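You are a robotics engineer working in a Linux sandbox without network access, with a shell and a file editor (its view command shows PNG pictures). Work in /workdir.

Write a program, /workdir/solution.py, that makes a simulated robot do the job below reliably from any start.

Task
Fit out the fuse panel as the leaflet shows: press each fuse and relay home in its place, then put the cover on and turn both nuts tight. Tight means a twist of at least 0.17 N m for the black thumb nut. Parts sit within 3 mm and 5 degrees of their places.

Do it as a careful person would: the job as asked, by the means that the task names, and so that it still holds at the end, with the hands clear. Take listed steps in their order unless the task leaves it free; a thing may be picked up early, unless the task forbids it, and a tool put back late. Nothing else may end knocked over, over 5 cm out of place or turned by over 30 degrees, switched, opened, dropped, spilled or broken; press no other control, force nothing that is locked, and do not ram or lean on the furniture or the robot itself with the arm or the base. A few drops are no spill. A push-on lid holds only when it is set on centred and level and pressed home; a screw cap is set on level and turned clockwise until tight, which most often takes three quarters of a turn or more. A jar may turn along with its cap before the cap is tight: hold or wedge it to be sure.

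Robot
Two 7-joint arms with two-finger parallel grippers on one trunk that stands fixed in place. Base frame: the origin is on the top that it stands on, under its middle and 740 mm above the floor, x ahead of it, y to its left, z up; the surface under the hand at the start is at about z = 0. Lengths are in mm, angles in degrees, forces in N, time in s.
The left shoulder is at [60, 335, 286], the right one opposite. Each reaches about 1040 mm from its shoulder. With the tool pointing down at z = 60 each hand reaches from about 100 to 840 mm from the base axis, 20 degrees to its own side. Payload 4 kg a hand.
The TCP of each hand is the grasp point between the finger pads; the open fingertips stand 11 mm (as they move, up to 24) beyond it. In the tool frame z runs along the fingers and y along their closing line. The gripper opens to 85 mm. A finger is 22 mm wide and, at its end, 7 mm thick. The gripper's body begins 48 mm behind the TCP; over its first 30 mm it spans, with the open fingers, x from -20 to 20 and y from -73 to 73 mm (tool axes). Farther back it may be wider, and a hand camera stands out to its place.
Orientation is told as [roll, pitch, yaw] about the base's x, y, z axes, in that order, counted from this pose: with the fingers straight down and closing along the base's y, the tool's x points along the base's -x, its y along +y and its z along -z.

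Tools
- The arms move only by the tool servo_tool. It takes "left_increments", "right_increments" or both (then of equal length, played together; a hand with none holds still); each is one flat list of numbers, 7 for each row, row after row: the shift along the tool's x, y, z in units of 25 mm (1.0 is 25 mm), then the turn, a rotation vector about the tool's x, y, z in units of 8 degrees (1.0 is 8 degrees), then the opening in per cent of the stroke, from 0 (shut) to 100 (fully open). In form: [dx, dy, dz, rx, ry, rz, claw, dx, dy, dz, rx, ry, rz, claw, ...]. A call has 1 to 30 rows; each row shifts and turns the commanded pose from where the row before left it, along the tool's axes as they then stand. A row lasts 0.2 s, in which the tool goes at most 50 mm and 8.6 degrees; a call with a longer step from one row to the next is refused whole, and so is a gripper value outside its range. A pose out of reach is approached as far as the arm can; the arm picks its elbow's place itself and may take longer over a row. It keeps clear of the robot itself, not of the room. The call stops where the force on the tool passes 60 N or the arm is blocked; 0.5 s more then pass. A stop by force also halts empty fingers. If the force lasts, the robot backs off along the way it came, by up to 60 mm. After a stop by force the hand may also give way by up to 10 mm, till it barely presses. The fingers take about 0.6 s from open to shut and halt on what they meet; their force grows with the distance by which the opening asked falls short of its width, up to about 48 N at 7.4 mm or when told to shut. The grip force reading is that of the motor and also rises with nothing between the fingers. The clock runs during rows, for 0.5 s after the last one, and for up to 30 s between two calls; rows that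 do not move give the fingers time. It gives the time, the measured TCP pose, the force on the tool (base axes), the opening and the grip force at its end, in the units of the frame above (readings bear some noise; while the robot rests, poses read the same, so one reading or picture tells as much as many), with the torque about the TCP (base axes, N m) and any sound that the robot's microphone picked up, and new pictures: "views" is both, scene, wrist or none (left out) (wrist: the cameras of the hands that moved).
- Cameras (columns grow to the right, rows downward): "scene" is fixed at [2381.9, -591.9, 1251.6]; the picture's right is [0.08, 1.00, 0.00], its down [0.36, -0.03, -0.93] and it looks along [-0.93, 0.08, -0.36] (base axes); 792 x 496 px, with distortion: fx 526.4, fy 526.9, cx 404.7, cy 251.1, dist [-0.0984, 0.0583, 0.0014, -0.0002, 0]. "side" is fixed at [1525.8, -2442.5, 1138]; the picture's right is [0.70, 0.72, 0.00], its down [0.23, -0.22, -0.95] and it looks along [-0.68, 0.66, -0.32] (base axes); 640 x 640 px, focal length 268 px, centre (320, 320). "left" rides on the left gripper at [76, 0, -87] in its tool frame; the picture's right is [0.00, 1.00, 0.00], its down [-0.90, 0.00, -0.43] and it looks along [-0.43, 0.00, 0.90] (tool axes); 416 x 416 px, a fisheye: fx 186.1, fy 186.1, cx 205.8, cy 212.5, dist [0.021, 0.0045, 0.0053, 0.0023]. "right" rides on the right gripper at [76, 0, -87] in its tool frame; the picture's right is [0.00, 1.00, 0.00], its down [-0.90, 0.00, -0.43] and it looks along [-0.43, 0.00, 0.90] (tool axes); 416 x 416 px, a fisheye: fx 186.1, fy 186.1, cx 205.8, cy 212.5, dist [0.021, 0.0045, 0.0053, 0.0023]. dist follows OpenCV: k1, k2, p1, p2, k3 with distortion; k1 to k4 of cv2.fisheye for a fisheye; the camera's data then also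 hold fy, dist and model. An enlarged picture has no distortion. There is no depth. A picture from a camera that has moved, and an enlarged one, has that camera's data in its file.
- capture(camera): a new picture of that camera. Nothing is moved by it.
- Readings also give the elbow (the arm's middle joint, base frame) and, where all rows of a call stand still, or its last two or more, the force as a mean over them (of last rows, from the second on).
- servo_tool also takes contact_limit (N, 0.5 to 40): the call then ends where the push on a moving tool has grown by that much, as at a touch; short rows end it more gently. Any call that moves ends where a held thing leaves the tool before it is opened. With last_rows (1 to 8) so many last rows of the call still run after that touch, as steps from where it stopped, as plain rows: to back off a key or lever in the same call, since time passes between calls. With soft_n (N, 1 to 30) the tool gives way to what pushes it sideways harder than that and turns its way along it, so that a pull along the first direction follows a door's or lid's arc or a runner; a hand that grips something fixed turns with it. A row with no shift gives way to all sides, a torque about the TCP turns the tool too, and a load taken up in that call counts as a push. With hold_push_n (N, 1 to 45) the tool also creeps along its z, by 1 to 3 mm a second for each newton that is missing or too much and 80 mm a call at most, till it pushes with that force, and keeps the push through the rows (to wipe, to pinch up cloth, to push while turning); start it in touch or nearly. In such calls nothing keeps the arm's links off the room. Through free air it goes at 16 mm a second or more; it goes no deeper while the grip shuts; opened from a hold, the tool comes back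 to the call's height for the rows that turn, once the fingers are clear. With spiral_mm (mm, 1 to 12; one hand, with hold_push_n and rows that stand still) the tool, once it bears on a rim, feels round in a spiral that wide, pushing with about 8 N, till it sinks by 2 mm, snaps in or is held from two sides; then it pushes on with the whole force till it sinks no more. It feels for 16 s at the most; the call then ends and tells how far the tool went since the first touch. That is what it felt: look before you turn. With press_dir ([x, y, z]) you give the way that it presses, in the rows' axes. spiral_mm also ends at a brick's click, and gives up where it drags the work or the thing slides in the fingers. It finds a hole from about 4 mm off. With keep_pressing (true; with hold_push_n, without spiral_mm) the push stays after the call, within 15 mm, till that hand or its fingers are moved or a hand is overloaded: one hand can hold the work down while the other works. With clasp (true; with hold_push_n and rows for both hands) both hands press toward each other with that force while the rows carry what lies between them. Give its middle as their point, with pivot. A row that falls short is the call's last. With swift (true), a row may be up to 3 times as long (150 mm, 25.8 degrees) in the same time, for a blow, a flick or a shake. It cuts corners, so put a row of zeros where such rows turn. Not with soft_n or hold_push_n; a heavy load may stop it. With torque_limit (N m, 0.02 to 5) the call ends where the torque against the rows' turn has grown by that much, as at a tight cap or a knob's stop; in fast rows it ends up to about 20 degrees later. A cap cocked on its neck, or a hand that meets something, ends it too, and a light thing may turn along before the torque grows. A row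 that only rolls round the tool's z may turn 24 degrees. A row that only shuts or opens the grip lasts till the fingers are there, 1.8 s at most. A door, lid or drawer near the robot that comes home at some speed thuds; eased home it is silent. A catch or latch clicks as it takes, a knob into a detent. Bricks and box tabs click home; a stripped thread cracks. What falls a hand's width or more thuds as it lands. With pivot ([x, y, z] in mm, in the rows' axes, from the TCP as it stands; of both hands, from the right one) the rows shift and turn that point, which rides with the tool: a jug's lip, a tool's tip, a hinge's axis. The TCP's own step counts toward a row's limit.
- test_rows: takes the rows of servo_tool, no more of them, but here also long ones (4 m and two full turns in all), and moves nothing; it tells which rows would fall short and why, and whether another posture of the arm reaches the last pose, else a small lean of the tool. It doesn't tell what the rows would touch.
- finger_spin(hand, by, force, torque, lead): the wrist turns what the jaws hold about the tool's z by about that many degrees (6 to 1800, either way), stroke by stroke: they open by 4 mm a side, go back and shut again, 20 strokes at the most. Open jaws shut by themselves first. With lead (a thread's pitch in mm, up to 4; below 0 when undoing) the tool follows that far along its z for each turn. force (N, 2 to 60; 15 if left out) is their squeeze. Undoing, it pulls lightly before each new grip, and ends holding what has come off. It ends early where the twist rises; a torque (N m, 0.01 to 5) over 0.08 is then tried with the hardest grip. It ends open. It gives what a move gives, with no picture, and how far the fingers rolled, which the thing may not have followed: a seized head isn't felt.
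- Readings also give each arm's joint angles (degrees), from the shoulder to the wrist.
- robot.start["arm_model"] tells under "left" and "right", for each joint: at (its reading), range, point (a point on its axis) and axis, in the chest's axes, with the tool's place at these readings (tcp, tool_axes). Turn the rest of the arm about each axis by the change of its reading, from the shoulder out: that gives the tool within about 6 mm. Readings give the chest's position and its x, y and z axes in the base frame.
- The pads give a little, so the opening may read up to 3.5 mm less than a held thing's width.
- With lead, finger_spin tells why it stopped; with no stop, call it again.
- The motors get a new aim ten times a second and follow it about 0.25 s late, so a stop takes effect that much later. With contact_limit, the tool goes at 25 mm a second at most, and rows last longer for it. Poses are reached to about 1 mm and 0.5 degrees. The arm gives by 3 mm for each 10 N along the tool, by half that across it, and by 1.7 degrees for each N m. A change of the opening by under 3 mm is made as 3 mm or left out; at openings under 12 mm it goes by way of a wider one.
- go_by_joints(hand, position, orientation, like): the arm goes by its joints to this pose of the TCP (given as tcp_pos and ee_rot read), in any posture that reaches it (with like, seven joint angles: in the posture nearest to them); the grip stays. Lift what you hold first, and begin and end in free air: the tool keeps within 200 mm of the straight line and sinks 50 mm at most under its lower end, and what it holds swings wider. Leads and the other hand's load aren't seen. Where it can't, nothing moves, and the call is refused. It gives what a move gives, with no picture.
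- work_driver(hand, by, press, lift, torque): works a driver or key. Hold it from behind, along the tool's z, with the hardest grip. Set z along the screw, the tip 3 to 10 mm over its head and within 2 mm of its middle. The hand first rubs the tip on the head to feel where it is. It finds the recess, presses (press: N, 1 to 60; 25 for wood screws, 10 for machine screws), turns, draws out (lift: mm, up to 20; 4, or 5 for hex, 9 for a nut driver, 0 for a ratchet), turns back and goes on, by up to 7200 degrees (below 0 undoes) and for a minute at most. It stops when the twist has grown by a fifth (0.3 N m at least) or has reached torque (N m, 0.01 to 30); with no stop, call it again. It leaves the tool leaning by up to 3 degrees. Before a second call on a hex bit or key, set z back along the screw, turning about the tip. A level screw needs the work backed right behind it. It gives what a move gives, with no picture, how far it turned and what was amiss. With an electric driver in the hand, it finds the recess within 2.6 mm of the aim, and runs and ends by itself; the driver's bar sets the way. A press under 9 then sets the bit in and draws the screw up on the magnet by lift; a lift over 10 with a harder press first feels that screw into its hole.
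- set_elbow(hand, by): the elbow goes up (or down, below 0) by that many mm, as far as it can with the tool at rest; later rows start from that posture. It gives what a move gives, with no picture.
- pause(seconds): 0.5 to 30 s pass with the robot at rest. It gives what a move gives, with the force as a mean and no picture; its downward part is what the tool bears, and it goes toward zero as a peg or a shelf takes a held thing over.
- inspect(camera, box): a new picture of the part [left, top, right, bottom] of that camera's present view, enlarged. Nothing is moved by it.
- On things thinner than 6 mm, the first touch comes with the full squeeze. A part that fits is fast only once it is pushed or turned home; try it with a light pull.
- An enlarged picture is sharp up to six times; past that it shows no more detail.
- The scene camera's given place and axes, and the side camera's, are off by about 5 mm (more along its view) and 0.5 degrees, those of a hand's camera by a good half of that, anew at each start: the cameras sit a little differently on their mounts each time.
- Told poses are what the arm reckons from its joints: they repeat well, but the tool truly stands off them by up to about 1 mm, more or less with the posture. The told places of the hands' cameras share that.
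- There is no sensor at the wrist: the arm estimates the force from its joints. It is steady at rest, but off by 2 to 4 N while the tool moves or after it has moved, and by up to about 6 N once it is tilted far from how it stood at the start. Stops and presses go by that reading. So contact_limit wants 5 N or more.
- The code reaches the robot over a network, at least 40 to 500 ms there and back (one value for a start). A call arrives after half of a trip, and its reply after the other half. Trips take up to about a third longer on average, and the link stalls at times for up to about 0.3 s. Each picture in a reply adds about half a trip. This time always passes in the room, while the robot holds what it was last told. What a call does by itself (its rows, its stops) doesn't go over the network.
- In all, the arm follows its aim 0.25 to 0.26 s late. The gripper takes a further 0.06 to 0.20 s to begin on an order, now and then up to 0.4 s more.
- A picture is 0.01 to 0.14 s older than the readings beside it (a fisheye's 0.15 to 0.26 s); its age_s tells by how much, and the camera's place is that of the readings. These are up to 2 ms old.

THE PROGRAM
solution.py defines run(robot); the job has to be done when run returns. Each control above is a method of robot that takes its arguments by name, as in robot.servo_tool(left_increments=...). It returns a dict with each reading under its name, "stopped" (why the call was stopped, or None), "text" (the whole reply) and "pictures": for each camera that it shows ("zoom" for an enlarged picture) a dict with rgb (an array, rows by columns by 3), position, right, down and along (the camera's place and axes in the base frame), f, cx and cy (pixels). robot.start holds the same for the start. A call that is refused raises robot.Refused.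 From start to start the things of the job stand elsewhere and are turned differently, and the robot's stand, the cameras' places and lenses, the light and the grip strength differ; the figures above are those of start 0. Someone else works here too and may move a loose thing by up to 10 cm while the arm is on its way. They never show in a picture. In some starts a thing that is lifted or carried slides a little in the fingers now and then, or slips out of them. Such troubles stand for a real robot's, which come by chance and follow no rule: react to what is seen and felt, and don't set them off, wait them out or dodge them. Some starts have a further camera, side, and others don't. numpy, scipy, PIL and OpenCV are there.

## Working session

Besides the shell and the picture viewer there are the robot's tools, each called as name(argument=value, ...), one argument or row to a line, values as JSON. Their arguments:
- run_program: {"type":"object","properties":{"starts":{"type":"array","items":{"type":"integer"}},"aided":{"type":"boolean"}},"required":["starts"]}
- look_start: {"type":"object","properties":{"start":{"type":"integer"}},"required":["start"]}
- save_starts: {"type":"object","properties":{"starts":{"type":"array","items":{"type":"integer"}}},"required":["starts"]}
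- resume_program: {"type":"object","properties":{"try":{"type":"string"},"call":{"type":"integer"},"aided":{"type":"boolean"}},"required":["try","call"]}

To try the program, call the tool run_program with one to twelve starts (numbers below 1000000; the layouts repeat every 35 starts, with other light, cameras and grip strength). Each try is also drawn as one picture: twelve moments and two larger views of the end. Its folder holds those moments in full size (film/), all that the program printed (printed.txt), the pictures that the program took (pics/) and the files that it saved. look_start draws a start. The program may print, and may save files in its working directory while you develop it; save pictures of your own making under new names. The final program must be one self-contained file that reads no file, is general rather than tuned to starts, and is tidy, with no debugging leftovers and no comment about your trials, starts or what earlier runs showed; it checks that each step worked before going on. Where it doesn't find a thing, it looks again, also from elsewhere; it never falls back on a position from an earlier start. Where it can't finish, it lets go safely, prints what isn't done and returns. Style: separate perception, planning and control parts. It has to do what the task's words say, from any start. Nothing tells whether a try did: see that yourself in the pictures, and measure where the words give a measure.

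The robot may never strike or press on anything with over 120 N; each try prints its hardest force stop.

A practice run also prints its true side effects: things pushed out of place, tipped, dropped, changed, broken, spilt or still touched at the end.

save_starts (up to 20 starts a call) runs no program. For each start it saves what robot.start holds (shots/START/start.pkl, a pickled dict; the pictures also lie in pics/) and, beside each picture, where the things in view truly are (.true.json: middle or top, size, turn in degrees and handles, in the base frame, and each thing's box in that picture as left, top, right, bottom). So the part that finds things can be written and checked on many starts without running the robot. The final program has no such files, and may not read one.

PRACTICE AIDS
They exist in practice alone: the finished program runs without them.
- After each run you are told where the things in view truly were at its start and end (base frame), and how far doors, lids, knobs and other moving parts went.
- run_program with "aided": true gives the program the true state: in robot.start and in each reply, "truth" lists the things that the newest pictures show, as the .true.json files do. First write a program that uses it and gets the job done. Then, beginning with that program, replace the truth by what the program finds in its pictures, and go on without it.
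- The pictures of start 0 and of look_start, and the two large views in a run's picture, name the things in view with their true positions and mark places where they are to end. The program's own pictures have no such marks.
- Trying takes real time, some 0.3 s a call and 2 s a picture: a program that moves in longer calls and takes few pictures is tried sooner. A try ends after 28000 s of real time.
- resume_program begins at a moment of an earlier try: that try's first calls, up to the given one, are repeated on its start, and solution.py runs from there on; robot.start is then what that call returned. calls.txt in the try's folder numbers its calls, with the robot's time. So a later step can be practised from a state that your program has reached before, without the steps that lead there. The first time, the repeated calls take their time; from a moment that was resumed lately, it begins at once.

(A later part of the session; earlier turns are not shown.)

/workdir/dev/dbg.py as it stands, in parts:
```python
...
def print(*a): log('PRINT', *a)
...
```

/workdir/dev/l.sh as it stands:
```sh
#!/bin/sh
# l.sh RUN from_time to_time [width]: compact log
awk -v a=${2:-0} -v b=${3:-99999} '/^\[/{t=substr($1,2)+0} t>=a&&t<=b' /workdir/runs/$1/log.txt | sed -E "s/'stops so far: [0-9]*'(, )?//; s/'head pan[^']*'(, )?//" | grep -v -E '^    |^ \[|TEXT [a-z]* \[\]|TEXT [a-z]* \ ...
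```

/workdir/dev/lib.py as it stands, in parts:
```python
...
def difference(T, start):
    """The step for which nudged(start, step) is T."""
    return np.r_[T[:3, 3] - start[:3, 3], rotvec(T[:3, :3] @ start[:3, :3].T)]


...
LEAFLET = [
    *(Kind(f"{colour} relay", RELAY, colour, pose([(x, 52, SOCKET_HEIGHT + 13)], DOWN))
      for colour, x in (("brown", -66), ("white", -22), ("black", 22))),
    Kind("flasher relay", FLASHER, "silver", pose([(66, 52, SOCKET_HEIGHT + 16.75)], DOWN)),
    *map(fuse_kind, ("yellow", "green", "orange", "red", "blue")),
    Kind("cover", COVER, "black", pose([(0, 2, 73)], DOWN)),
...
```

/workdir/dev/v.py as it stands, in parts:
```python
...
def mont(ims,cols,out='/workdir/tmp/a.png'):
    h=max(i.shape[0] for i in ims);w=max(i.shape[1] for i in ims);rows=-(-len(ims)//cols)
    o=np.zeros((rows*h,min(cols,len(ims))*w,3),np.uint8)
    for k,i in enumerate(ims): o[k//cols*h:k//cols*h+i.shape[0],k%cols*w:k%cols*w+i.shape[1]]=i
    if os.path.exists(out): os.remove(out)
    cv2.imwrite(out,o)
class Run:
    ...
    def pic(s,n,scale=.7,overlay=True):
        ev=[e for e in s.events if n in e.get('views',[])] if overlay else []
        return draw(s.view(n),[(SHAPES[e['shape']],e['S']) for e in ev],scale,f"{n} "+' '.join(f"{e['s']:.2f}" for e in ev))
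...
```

```bash
cd /workdir && dev/l.sh 026_start3 2470 2556 130 | grep -v settle | tail -24; echo; dev/l.sh 026_start3 1215 1345 150 | grep -v settle | head -40
```

```text
[2485s c1454] HAND_OVER R [621.6 -86.4 34.8]
[2492s c1457] refine v 321 [0.43 -0.01 0.34 0.03 -0.48 -0.13] 0.25
[2492s c1457] refine v 321 [1.69 -0.01 1.87 0 -9.03 -0.19] 0.32
[2507s c1461] feel [0.1 -13.3 -22.4] 9 -> False L [420 -159.8 105.5] F [-3.4 0.6 0.9] w 25.0
[2508s c1462] shut hold[-0.1 0 19.4]z[0 0 1.]w8.9 5.4 10.4 -> None L [420 -159.1 104.9] F [-2.4 1.9 0.6] w 9.3
[2511s c1466] refine v 322 [-2.32 -0.02 -0.97 0.02 -1.91 0.01] 0.19
[2514s c1468] PLUG_IN L [621.6 -86.4 34.8]
[2522s c1472] refine v 323 [0.21 0.48 0 0 0 0 ] 0.80
[2522s c1473] refine v 324 [-0.95 -0.31 0.47 -0.1 0.02 -0.08] 0.57
[2526s c1475] feel [0 0 -24.7] 10 -> True L [622.4 -88. 67.6] F [-1. -0.7 2.1] w 9.0
[2529s c1476] TEXT left ['the left tool went since the first touch: [-0.4, -1.8, -6.2]', 'stopped in row 3 (left hand): it sank an
[2529s c1476] feel_round 4 12 -> None L [622. -89.5 61.5] F [-0.5 -0.5 3.8] w 9.0
[2532s c1477] feel [0 0 -45.] 40 2.5 -> True L [622.3 -89.4 61.4] F [-1.1 0 3.2] w 9.0
[2534s c1478] feel [0 0 -45.] 40 5 -> True L [622.2 -89.3 61.3] F [-1.7 0 3.2] w 9.0
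[2538s c1479] feel [0 0 60.] 40 5 -> False L [621.3 -89.9 117.8] F [-1.4 -0.4 1.9] w 9.0
[2540s c1482] refine v 325 [0 0.06 0 0 0 0 ] 0.81
[2540s c1483] refine v 326 [-0.49 -0.13 0.38 0.03 0.24 -0.13] 0.59
[2545s c1485] feel [0 0 -24.7] 10 -> True L [621.7 -89.4 61.5] F [-2.4 -1.6 3. ] w 9.0
[2548s c1486] feel [0 0 -45.] 40 2.5 -> True L [622. -89. 60.5] F [-1.5 -2.3 2.4] w 9.0
[2550s c1487] feel [0 0 -45.] 40 5 -> True L [622. -89. 60.5] F [-1.2 -2. 1.4] w 9.0
[2554s c1488] feel [0 0 60.] 40 5 -> False L [622.5 -88.1 121. ] F [-1.2 -0.9 0.4] w 9.0
[2554s c1488] PRINT Setback: the blue fuse did not go home.
[2554s c1488] RECOVER
[2554s c1488] SET_DOWN L

[1222s c685] refine v 171 [-0.01 0.32 0 0 0 0 ] 0.80
[1222s c686] refine v 172 [0.21 -0.24 1. -0.04 -0.2 -0.08] 0.59
[1232s c693] feel [0 0 -24.7] 10 -> True L [593.6 -39.5 62.7] F [0.1 -1.6 1.6] w 9.0
[1235s c694] TEXT left ['heard: snap'
[1235s c694] feel [0 0 -45.] 40 2.5 -> True L [593.8 -39.4 54.3] F [-0.8 -0.8 1.9] w 9.0
[1238s c696] ==== FIT orange fuse [649.6 -86.5 34.8] real 1285 [-6. 14. 3. 86. -1. 80 -33.] [34. 56. -1. 52. 0 72. 56.]
[1254s c708] locate v 173 0.52 [601. -235.] <orange fuse [600.4 -236.2 4.8] up[0 1. 0.] s=0.59>
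[1254s c708] PICK <orange fuse [600.4 -236.2 4.8] up[0 1. 0.] s=0.59> [649.6 -86.5 34.8]
[1262s c712] refine v 176 [0.52 0.43 0 0 0 -0.09] 0.66
[1265s c714] feel [0 0 -9.7] 8 -> False R [594.4 -236.3 24.5] F [-0.4 0.9 2. ] w 48.3
[1266s c715] shut hold[0.2 -6.4 19.7]z[0 1. 0.]w34.3 18.9 47.3 -> None R [594.5 -236.6 24.7] F [-0.5 0.9 2.1] w 33.6
[1267s c716] SET_DOWN R
[1270s c717] TEXT right ['stopped (right hand): the held thing left the tool; the commanded pose is now the measured one']
[1270s c717] PRINT Setback: the orange fuse slipped from the right hand.
[1270s c717] RECOVER
[1274s c719] feel [-0.1 -0.1 60 ] 30 5 -> False R [399.1 -180.4 144.2] F [1.1 2.1 0.5] w 6.1
[1274s c719] LOOK_ROUND [399.2 -179.6 84.1]
[1301s c735] locate v 181 0.52 [323. -262.] <orange fuse [322.6 -262.9 14.6] up[1. 0 -0.03] s=0.54>
[1301s c735] PICK <orange fuse [322.6 -262.9 14.6] up[1. 0 -0.03] s=0.54> [649.6 -86.5 34.8]
[1306s c739] refine v 184 [-0.07 -0.82 0 0 0 0 ] 0.65
[1309s c741] feel [-4.3 5.4 -25.4] 8 -> False R [320.1 -271.4 27.6] F [0 0.4 2.9] w 48.0
[1311s c742] shut hold[0.2 6.4 13.7]z[0 -1. -0.]w34.3 18.9 47.3 -> None R [320.5 -271. 27.7] F [-0.1 0.5 2.1] w 33.6
[1312s c743] SET_DOWN R
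[1318s c745] feel [0 0 -68.] 6 -> True R [279.9 -247.1 27.7] F [0.5 0.6 3.2] w 33.6
[1330s c757] locate v 185 1.00 [280 -240.] <orange fuse [280.5 -239.8 14.7] up[-1. 0 -0.] s=0.47>
[1330s c757] PICK <orange fuse [280.5 -239.8 14.7] up[-1. 0 -0.] s=0.47> [649.6 -86.5 34.8]
[1336s c761] refine v 188 [-0.26 -0.82 0 0 0 -0.12] 0.61
[1338s c763] feel [-5.9 3.4 -25.4] 8 -> False R [279.8 -247.7 27.3] F [0.3 1.2 2.9] w 48.3
[1340s c764] shut hold[-0.3 6.4 13. ]z[0 -1. 0.]w34.3 18.9 47.3 -> None R [280.2 -247.8 27.5] F [0.7 1.1 3.1] w 33.6
[1341s c765] SET_DOWN R
```

```bash
cd /workdir/dev && export OMP_NUM_THREADS=1; python - <<'EOF'
from v import *
np.set_printoptions(precision=1,suppress=True,linewidth=160)
ims=[]
for d in sorted(glob.glob('/workdir/runs/026*')):
    R=Run(d);E=[e for e in R.events if e['tag']=='refine']
    for a,b,c in zip(E,E[1:],E[2:]):
        if a['views']==b['views'] and a['shape']<9:
            D=lambda e:difference(e['S'],e['T'])@np.kron(np.eye(2),e['axes'])
            if abs(D(b)[4])>5 or np.abs(D(b)[:3]).max()>2.2 or a['s']<.3:
                print(d[-7:],a['views'],LEAFLET[a['shape']].name,D(a)[[0,2,4]],round(a['s'],2),D(b)[[0,2,4]],round(b['s'],2),'side',D(c)[[0,2,4]],round(c['s'],2))
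                if len(ims)<8: ims+=[R.pic(a['views'][0],.55),R.pic(c['views'][0],.55)]
R=Run('026_start3');ims+=[R.pic(n,.55) for n in (321,322,324,326)]
mont(ims,4)
EOF
./l.sh 026_start28 1060 1135 150 | grep -v settle | tail -14; ./l.sh 026_start19 345 368 150 | tail -5; ./l.sh 026_start33 930 954 150 | tail -6
```

```text
_start1 [154] yellow fuse [-1.3  0.5  1.9] 0.67 [-2.4  2.   1.2] 0.71 side [ 0.5  0.6 -0.1] 0.17
_start1 [181] yellow fuse [1.1 1.6 3.3] 0.66 [-0.1  3.2  2.7] 0.72 side [0.4 1.3 0.1] 0.18
start16 [71] brown relay [-0.7  0.7  2.4] 0.26 [-1.   1.1  2.8] 0.26 side [ 0.1  0.6 -0.6] 0.38
start16 [79] brown relay [-0.6  0.2  1.9] 0.62 [-1.8  2.7  3.4] 0.68 side [ 0.5  0.5 -0.5] 0.6
start19 [144] yellow fuse [-0.3 -0.1  3.4] 0.75 [-0.6  0.8  5.6] 0.78 side [-0.2 -0.4  0.2] 0.18
start28 [103] flasher relay [-0.2  1.2  0.4] 0.48 [-0.7  2.2 -0.5] 0.51 side [ 0.2  1.3 -0.7] 0.57
start28 [111] yellow fuse [2.4 1.9 3.6] 0.77 [1.2 3.6 2.4] 0.82 side [ 0.  -1.1  0.9] 0.44
start28 [119] yellow fuse [2.3 1.8 5.4] 0.41 [1.1 3.5 4.2] 0.44 side [-0.6 -1.6 -0.3] 0.35
start28 [131] yellow fuse [ 0.1  0.3 -0.1] 0.47 [-1.2  3.   6.9] 0.59 side [ 0.2 -1.5 -0.1] 0.08
start28 [151] yellow fuse [1.8 1.9 3. ] 0.67 [0.3 4.1 2.1] 0.73 side [-0.7  2.2 -0.4] 0.26
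start28 [167] yellow fuse [-0.1  0.8  4.5] 0.51 [-1.2  2.6  4.9] 0.57 side [ 1.4 -0.   0.1] 0.07
_start3 [78] brown relay [-0.8  0.6  2.3] 0.11 [ 0.3 -2.3  2.9] 0.15 side [-0.1  0.  -0.4] 0.25
_start3 [149] yellow fuse [0.1 0.5 3.4] 0.77 [-1.3  1.7  8.8] 0.78 side [ 0.  -0.4  0.1] 0.39
_start3 [305] yellow fuse [-0.1  0.6  2.7] 0.63 [-1.   2.4  1.3] 0.66 side [-1.3 -0.3 -0.2] 0.18
_start3 [321] yellow fuse [ 0.4  0.3 -0.5] 0.25 [ 1.7  1.9 -9. ] 0.32 side [-2.3 -1.  -1.9] 0.19
start33 [63] brown relay [-1.7  0.9 -1.6] 0.64 [-2.2  1.6 -1.7] 0.65 side [-0.2  1.9  0.4] 0.53
start33 [79] brown relay [-1.2  0.1  2. ] 0.64 [-2.3  2.2  3.5] 0.67 side [-0.3  0.2  0.4] 0.6
start33 [248] yellow fuse [-0.6  0.  -1.7] 0.69 [-0.8  0.8 -5.3] 0.73 side [-0.1  0.4  0.1] 0.31
_start5 [95] yellow fuse [-0.7  0.1  4.4] 0.73 [-2.   2.7  6.2] 0.77 side [ 0.5 -1.2  0.3] 0.22
_start5 [111] yellow fuse [0.2 0.6 2.5] 0.71 [-0.4  2.3  5.1] 0.74 side [ 0.6 -0.6 -0. ] 0.19
_start5 [178] yellow fuse [-0.8 -0.3  1.8] 0.67 [-2.2  2.5  4.4] 0.68 side [ 0.   0.4 -0.5] 0.18
[1071s c557] ==== FIT green fuse [649.9 -89.4 34.8] real 1097 [-8. 14. 0 86. 0 80 120.] [40 57. 1. 50 -1. 72. 51.]
[1088s c569] locate v 155 0.62 [661. -248.] <green fuse [661.7 -248. 4.1] up[0 1. -0.] s=0.67>
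[1088s c569] PICK <green fuse [661.7 -248. 4.1] up[0 1. -0.] s=0.67> [649.9 -89.4 34.8]
[1099s c573] refine v 158 [-0.36 0.19 0 0 0 0 ] 0.64
[1102s c575] feel [0 0 -9.7] 8 -> False R [660 -254.2 24.1] F [0.3 0.4 1.4] w 48.5
[1103s c576] shut hold[-0.4 -6.3 20 ]z[0 1. 0.]w34.3 18.9 47.3 -> None R [660 -254.2 24.5] F [0.2 0.4 1.5] w 33.3
[1104s c577] SET_DOWN R
[1107s c578] TEXT right ['stopped (right hand): the held thing left the tool; the commanded pose is now the measured one']
[1107s c578] PRINT Setback: the green fuse slipped from the right hand.
[1107s c578] RECOVER
[1111s c580] feel [-0.1 -0.1 60 ] 30 5 -> False R [430.4 -219.6 145.3] F [-0.1 -0.3 -0.3] w 5.9
[1111s c580] LOOK_ROUND [428.9 -219.5 84.4]
[1133s c596] locate v 163 0.74 [409. -202.] <green fuse [409.6 -202.8 4.1] up[0 1. 0.] s=0.65>
[1133s c596] PICK <green fuse [409.6 -202.8 4.1] up[0 1. 0.] s=0.65> [649.9 -89.4 34.8]
[367s c179] PRINT Setback: the left arm fell short by 10 mm and 2 degrees.
[367s c179] RECOVER
[938s c558] PICK <yellow fuse [540.7 110.6 4.3] up[0 1. -0.01] s=0.69> [621.7 -89.4 34.8]
[950s c562] refine v 216 [-0.3 0.39 0 0 0 0.02] 0.59
[951s c563] settle [540.4 110.9 34.8]
[952s c564] feel [0 0 -10.1] 8 -> False L [540.9 110.8 24.4] F [-0.1 -1.7 2. ] w 43.2
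[953s c565] PRINT Setback: the left jaws shut to 0.0 mm on the yellow fuse.
[953s c565] RECOVER
```

View /workdir/tmp/a.png

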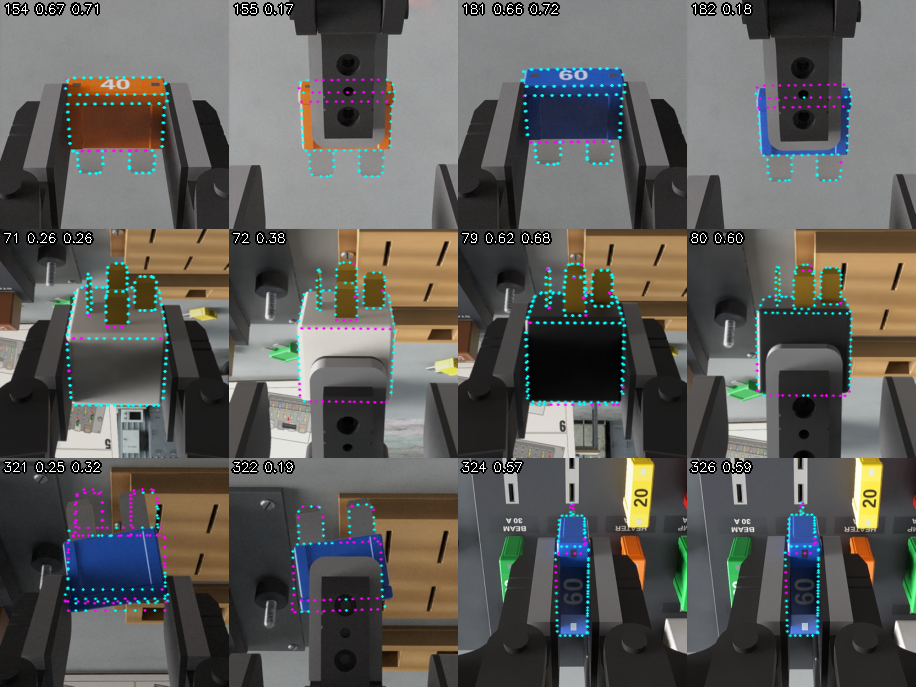

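```bash
cd /workdir && sed -n '/FIT white/,/RECOVER/p' runs/026_start19/log.txt | tail -7 | cut -c1-330; sed -n 176,180p runs/026_start19/calls.txt; cat tmp/t7.py | head -30; dev/l.sh 026_start5 1900 2200 130 | grep -v "TEXT" | sed -n '/PUT_COVER/,$p' | grep -v settle | head -40
```

```text
[329s c166]    feel [  2.9 -13.5 -23.9] 8 -> False R [ 194.4 -219.3   29. ] F [0.9 2.1 0.4] w 41.5
[331s c167]    shut hold[-0.1  0.  17.5]z[-0.87 -0.    0.5 ]w28.0 15.4 41.0 -> None R [ 194.3 -219.5   29. ] F [0.9 2.  0.7] w 28.1
[332s c168] HAND_OVER R [557.9  12.7  37. ]
[341s c172]    refine v 71 [ 0.12 -0.04  0.22 -0.03  0.6  -0.07] 0.66
[341s c172]    refine v 71 [ 0.   -0.04  0.38  0.01  0.61 -0.05] 0.66
[367s c179] PRINT Setback: the left arm fell short by 10 mm and 2 degrees.
[367s c179] RECOVER
176 358.6 s servo_tool
177 364.6 s servo_tool
178 365.5 s servo_tool
179 366.9 s servo_tool
180 368.1 s servo_tool
import sys,pickle,time;sys.path.insert(0,'/workdir/dev')
from lib import *
import u,multiprocessing as mp
F=pickle.load(open('tmp/found.pkl','rb'));PL=pickle.load(open('tmp/panels.pkl','rb'))
class Rb: start=pickle.load(open('/workdir/shots/0/start.pkl','rb'))
def one(s):
    job=Job(Rb);o=[]
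    c=[t for t in u.truth(s) if 'cover' in t['name']][0]
    job.scene=sc=Scene(*PL[s],[Thing(LEAFLET[-2],pose((*c['centre'][:2],59),tool_axes(c['yaw'])),1)]+[Thing(LEAFLET[k],shifted(T,4*Z*(k==10)),v) for k,T,v in F[s] if T[2,3]<17])
    for k in LEAFLET:
        for th,seat in zip(sc.loose(k),sc.panel@k.seats):
            t=time.time();g=None
            def detour(n,h):
                a=job.arms[n];return 8*(not(h.upright and a.serves(seat) or h.passable and job.other(a).serves(seat)))
            for i,(n,T,op,h) in enumerate(itertools.islice(grasps(th,[a.chain for a in job.arms],sc.obstacles(th),detour),60)):
                if job.postures(job.arms[n],[T@pose(-60*Z),T,shifted(T,60*Z)],max(op,40)): g=1;break
            q=place(inverse(sc.panel),th.T[:3,3]).round().astype(int)
            if g is None: o.append(f'NONE {k.name}{q}');pickle.dump((s,LEAFLET.index(k),th.T,sc.obstacles(th)),open(f'tmp/none/{s}_{len(o)}.pkl','wb'))
            elif k.form in (COVER,NUT): pass
            elif detour(n,h): o.append(f'det {k.colour} w{h.width:.0f}')
            if time.time()-t>5: o.append(f'{time.time()-t:.0f}s')
            sc.sighted.remove(th);sc.seated.append(Thing(k,seat))
    return f'{s}: '+'; '.join(o)
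if __name__=='__main__':
    with mp.Pool(2) as p: print('\n'.join(p.map(one,range(35))))
[1955s c1006] PUT_COVER R [580.1 -38.6 73. ]
[1962s c1010] refine v 259 [0.7 -0.02 0.51 0.18 0.01 0.1 ] 0.21
[1962s c1010] refine v 259 [0.65 -0.07 1.39 0.33 0.75 0.09] 0.23
[1969s c1013] feel [0 0 -31.5] 8 -> True R [580.3 -38.6 84.1] F [1. -1.3 0.4] w 60.1
[1971s c1015] ==== FIT thumb nut [466.1 -38.3 28.5] real 1967 [29. 47. -1. 66. 1. 67. 60.] [-7. 14. 1. 86. 0 80 120.]
[1988s c1027] locate v 261 0.82 [732. 23.] <thumb nut [731.6 23.2 10 ] up[0 0 -1.] s=0.72>
[1988s c1027] PICK <thumb nut [731.6 23.2 10 ] up[0 0 -1.] s=0.72> [466.1 -38.3 28.5]
[2001s c1031] refine v 264 [-0.23 0.08 0 0 0 -0.01] 0.70
[2004s c1033] feel [0.9 -2.3 -11.9] 8 -> False L [730.2 27. 29.3] F [0.9 1.2 -0.6] w 41.5
[2006s c1034] shut hold[-0.2 0 19.7]z[0 0 1.]w23.5 12.9 40.2 -> None L [730.1 27.2 29.1] F [1. 1.6 -0.5] w 24.8
[2007s c1035] PUT_NUT L [466.1 -38.3 28.5]
[2019s c1039] refine v 265 [-0.57 0.2 0 0 0 0 ] 0.94
[2019s c1040] refine v 266 [0.09 0.23 -0.02 0.03 -0.01 0 ] 0.49
[2023s c1042] feel [0 0 -19.] 6 -> True L [466. -37.7 60.1] F [0.9 0.4 -1.2] w 24.8
[2026s c1043] feel_round 3 8 -> None L [465. -38.6 51.5] F [1.6 1.2 0.9] w 22.3
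[2028s c1044] TIGHTEN L [465.6 -38.1 28.5]
[2094s c1064] refine v 267 [0.05 -0.08 0.24 -0.01 0.08 0 ] 0.79
[2169s c1085] refine v 268 [0.03 -0.07 0.28 0.04 0.08 0 ] 0.82
```

```bash
cd /workdir && for s in 5 19; do echo "--- $s"; sed -n '/PUT_NUT/,$p' runs/026_start$s/log.txt | awk '/settle/{z=$0; next} /refine/{sub(/.*-> None/,"",z); sub(/F.*/,"",z); print $0, z; next} /rose|heard|feel|TIGHT|went/{print}' | sed -E 's/ +/ /g; s/-?0\. /0 /g; s/ c[0-9]+\]/]/' | cut -c1-125; done | awk 'NR<=70' | grep -v -E "feel \[[^]]*\] 8"; cd dev; python - <<'EOF'
from v import *
R=Run('026_start5');n=len(R.views);R2=Run('026_start19');m=len(R2.views)
mont([R.pic(k,.55) for k in (259,266,267,n-1)]+[R2.pic(k,.55) for k in (71,72,m-9,m-1)],4)
EOF
```

```text
--- 5
[2019s] refine v 265 [-0.57 0.2 0 0 0 0 ] 0.94 
[2019s] refine v 266 [ 0.09 0.23 -0.02 0.03 -0.01 0 ] 0.49 
[2023s] feel [ 0 0 -19.] 6 -> True L [466. -37.7 60.1] F [ 0.9 0.4 -1.2] w 24.8
[2026s] TEXT left ['the left tool went since the first touch: [-1.1, -0.7, -8.5]', 'stopped in row 3 (left hand): it sank and
[2026s] feel_round 3 8 -> None L [465. -38.6 51.5] F [1.6 1.2 0.9] w 22.3
[2028s] TIGHTEN L [465.6 -38.1 28.5]
[2094s] refine v 267 [ 0.05 -0.08 0.24 -0.01 0.08 0 ] 0.79 L [465.7 -37.9 56.6] 
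[2169s] refine v 268 [ 0.03 -0.07 0.28 0.04 0.08 0 ] 0.82 L [465.3 -38. 54.6] 
[2242s] refine v 269 [ 0.05 -0.09 -0.31 0.02 0.07 0 ] 0.77 L [465.6 -38.3 53. ] 
[2319s] refine v 270 [ 0.02 -0.06 -0.27 0.01 0.03 0 ] 0.79 L [465.3 -38. 52.8] 
[2396s] TEXT left ['fingers rolled: 20.0', 'strokes: 2', 'stopped: the twist at the wrist rose to the torque asked for']
[2398s] refine v 271 [ 0.07 -0.09 0.43 -0.02 0.1 0 ] 0.80 L [465.4 -38.7 50.9] 
[2410s] TEXT left ['fingers rolled: 1.0', 'strokes: 2', 'stopped: the twist at the wrist rose to the torque asked for']
[2413s] refine v 272 [ 0.08 -0.12 0.35 0.04 0.06 0 ] 0.75 L [465.1 -37.9 50.8] 
[2457s] refine v 276 [-0.5 0.18 0 0 0 0 ] 0.74 L [465.1 -37.9 50.8] 
[2471s] refine v 277 [ 0.27 -0.01 0 0 0 0 ] 0.90 R [ 590.2 -162.9 41.6] 
[2471s] refine v 278 [-0.36 0.06 -0.58 0 0.09 -0.01] 0.90 R [ 590.2 -162.9 41.6] 
[2478s] feel [ 0 0 -19.] 6 -> True R [695.3 -38.6 53.5] F [-0.5 -0.8 1.8] w 23.6
[2496s] TEXT right ['the right tool went since the first touch: [-0.1, -0.1, -0.8]']
[2496s] feel_round 3 8 -> None R [694.5 -38.7 47.8] F [-0.9 -0.2 10.6] w 23.6
[2497s] TIGHTEN R [694.4 -38.9 28.5]
[2565s] refine v 279 [-0.05 0.08 0.32 0 -0.11 0 ] 0.77 R [694.7 -39.3 55.8] 
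[2642s] refine v 280 [-0.04 0.09 -0.44 0.02 -0.11 0 ] 0.77 R [694.7 -38.8 55.1] 
[2718s] refine v 281 [-0.06 0.1 0.34 -0.02 -0.09 0 ] 0.72 R [693.6 -39.2 52.9] 
[2798s] refine v 282 [-0.03 0.05 0.16 0.04 -0.11 0 ] 0.78 R [693.6 -39.3 52.1] 
[2877s] TEXT right ['fingers rolled: 20.0', 'strokes: 2', 'stopped: the twist at the wrist rose to the torque asked for']
[2880s] refine v 283 [-0.03 0.03 0.06 0.02 -0.1 0 ] 0.79 R [694.4 -38.9 51.4] 
[2892s] TEXT right ['fingers rolled: 1.0', 'strokes: 2', 'stopped: the twist at the wrist rose to the torque asked for']
[2895s] refine v 284 [-0.03 0.05 0.26 0.01 -0.11 0 ] 0.80 R [694.1 -39.1 51.6] 
--- 19
[2090s] refine v 220 [ 0.73 -0.59 0 0 0 0 ] 0.95 
[2090s] refine v 221 [-0.52 -0.06 0.5 -0.02 0.3 0 ] 0.83 
[2096s] feel [ 0 0 -19.] 6 -> True L [465.7 -37.6 51.1] F [-1.3 0.7 -1.2] w 22.3
[2098s] TIGHTEN L [466.5 -37.7 28.5]
[2167s] refine v 222 [-0.04 0.08 0.02 0.02 -0.04 0 ] 0.46 L [466.5 -37.9 56.3] 
[2240s] refine v 223 [-0.05 0.06 0.63 -0.01 -0.06 0 ] 0.40 L [466.6 -38.2 54.3] 
[2315s] refine v 224 [-0.05 0.1 -0.14 0 -0.03 0 ] 0.40 L [465.9 -37.3 52.4] 
[2392s] refine v 225 [-0.04 0.09 -0.32 0 -0.02 0 ] 0.35 L [466.9 -38.1 53.5] 
[2472s] TEXT left ['fingers rolled: 35.0', 'strokes: 2', 'stopped: the twist at the wrist rose to the torque asked for']
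[2475s] refine v 226 [-0.06 0.11 0.22 -0.02 -0.03 0 ] 0.26 L [467. -37.4 50.5] 
[2487s] TEXT left ['fingers rolled: 0.0', 'strokes: 2', 'stopped: the twist at the wrist rose to the torque asked for']
[2489s] refine v 227 [-0.05 0.1 -0.13 -0.01 -0.03 0 ] 0.23 L [466.9 -37.3 50.9] 
[2514s] refine v 231 [-0.39 -0.12 0 0 0 0 ] 0.70 L [466.9 -37.3 50.9] 
[2529s] refine v 232 [-0.84 0.22 0 0 0 0 ] 0.74 R [ 674.3 -217.2 41.8] 
[2529s] refine v 233 [ 0.17 0.08 0.33 -0.02 0 0 ] 0.74 R [ 674.3 -217.2 41.8] 
[2538s] feel [ 0 0 -19.] 6 -> True R [693.5 -37.5 49.3] F [0.2 1.1 0 ] w 22.8
[2540s] TIGHTEN R [692.9 -37.3 28.5]
[2607s] refine v 234 [ 0.01 -0.03 0.5 -0.01 0.01 0 ] 0.51 R [692.9 -37.5 56.6] 
[2684s] refine v 235 [ 0 -0.03 0.11 -0.02 0.01 0 ] 0.52 R [693. -37.1 55.1] 
[2760s] refine v 236 [ 0.01 -0.06 -0.36 0 0.02 0 ] 0.48 R [693. -37.5 54.9] 
[2833s] refine v 237 [ 0.02 -0.06 0.25 0 0.02 0 ] 0.44 R [692.6 -37.4 52.2] 
[2911s] TEXT right ['fingers rolled: 29.0', 'strokes: 2', 'stopped: the twist at the wrist rose to the torque asked for']
[2914s] refine v 238 [ 0.02 -0.05 0.1 0.01 0.03 0 ] 0.45 R [692.9 -37.1 52.2] 
[2927s] TEXT right ['fingers rolled: 1.0', 'strokes: 2', 'stopped: the twist at the wrist rose to the torque asked for']
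[2929s] refine v 239 [ 0 -0.03 0.17 0 0.01 0 ] 0.42 R [693.1 -37.4 50.8] 
```

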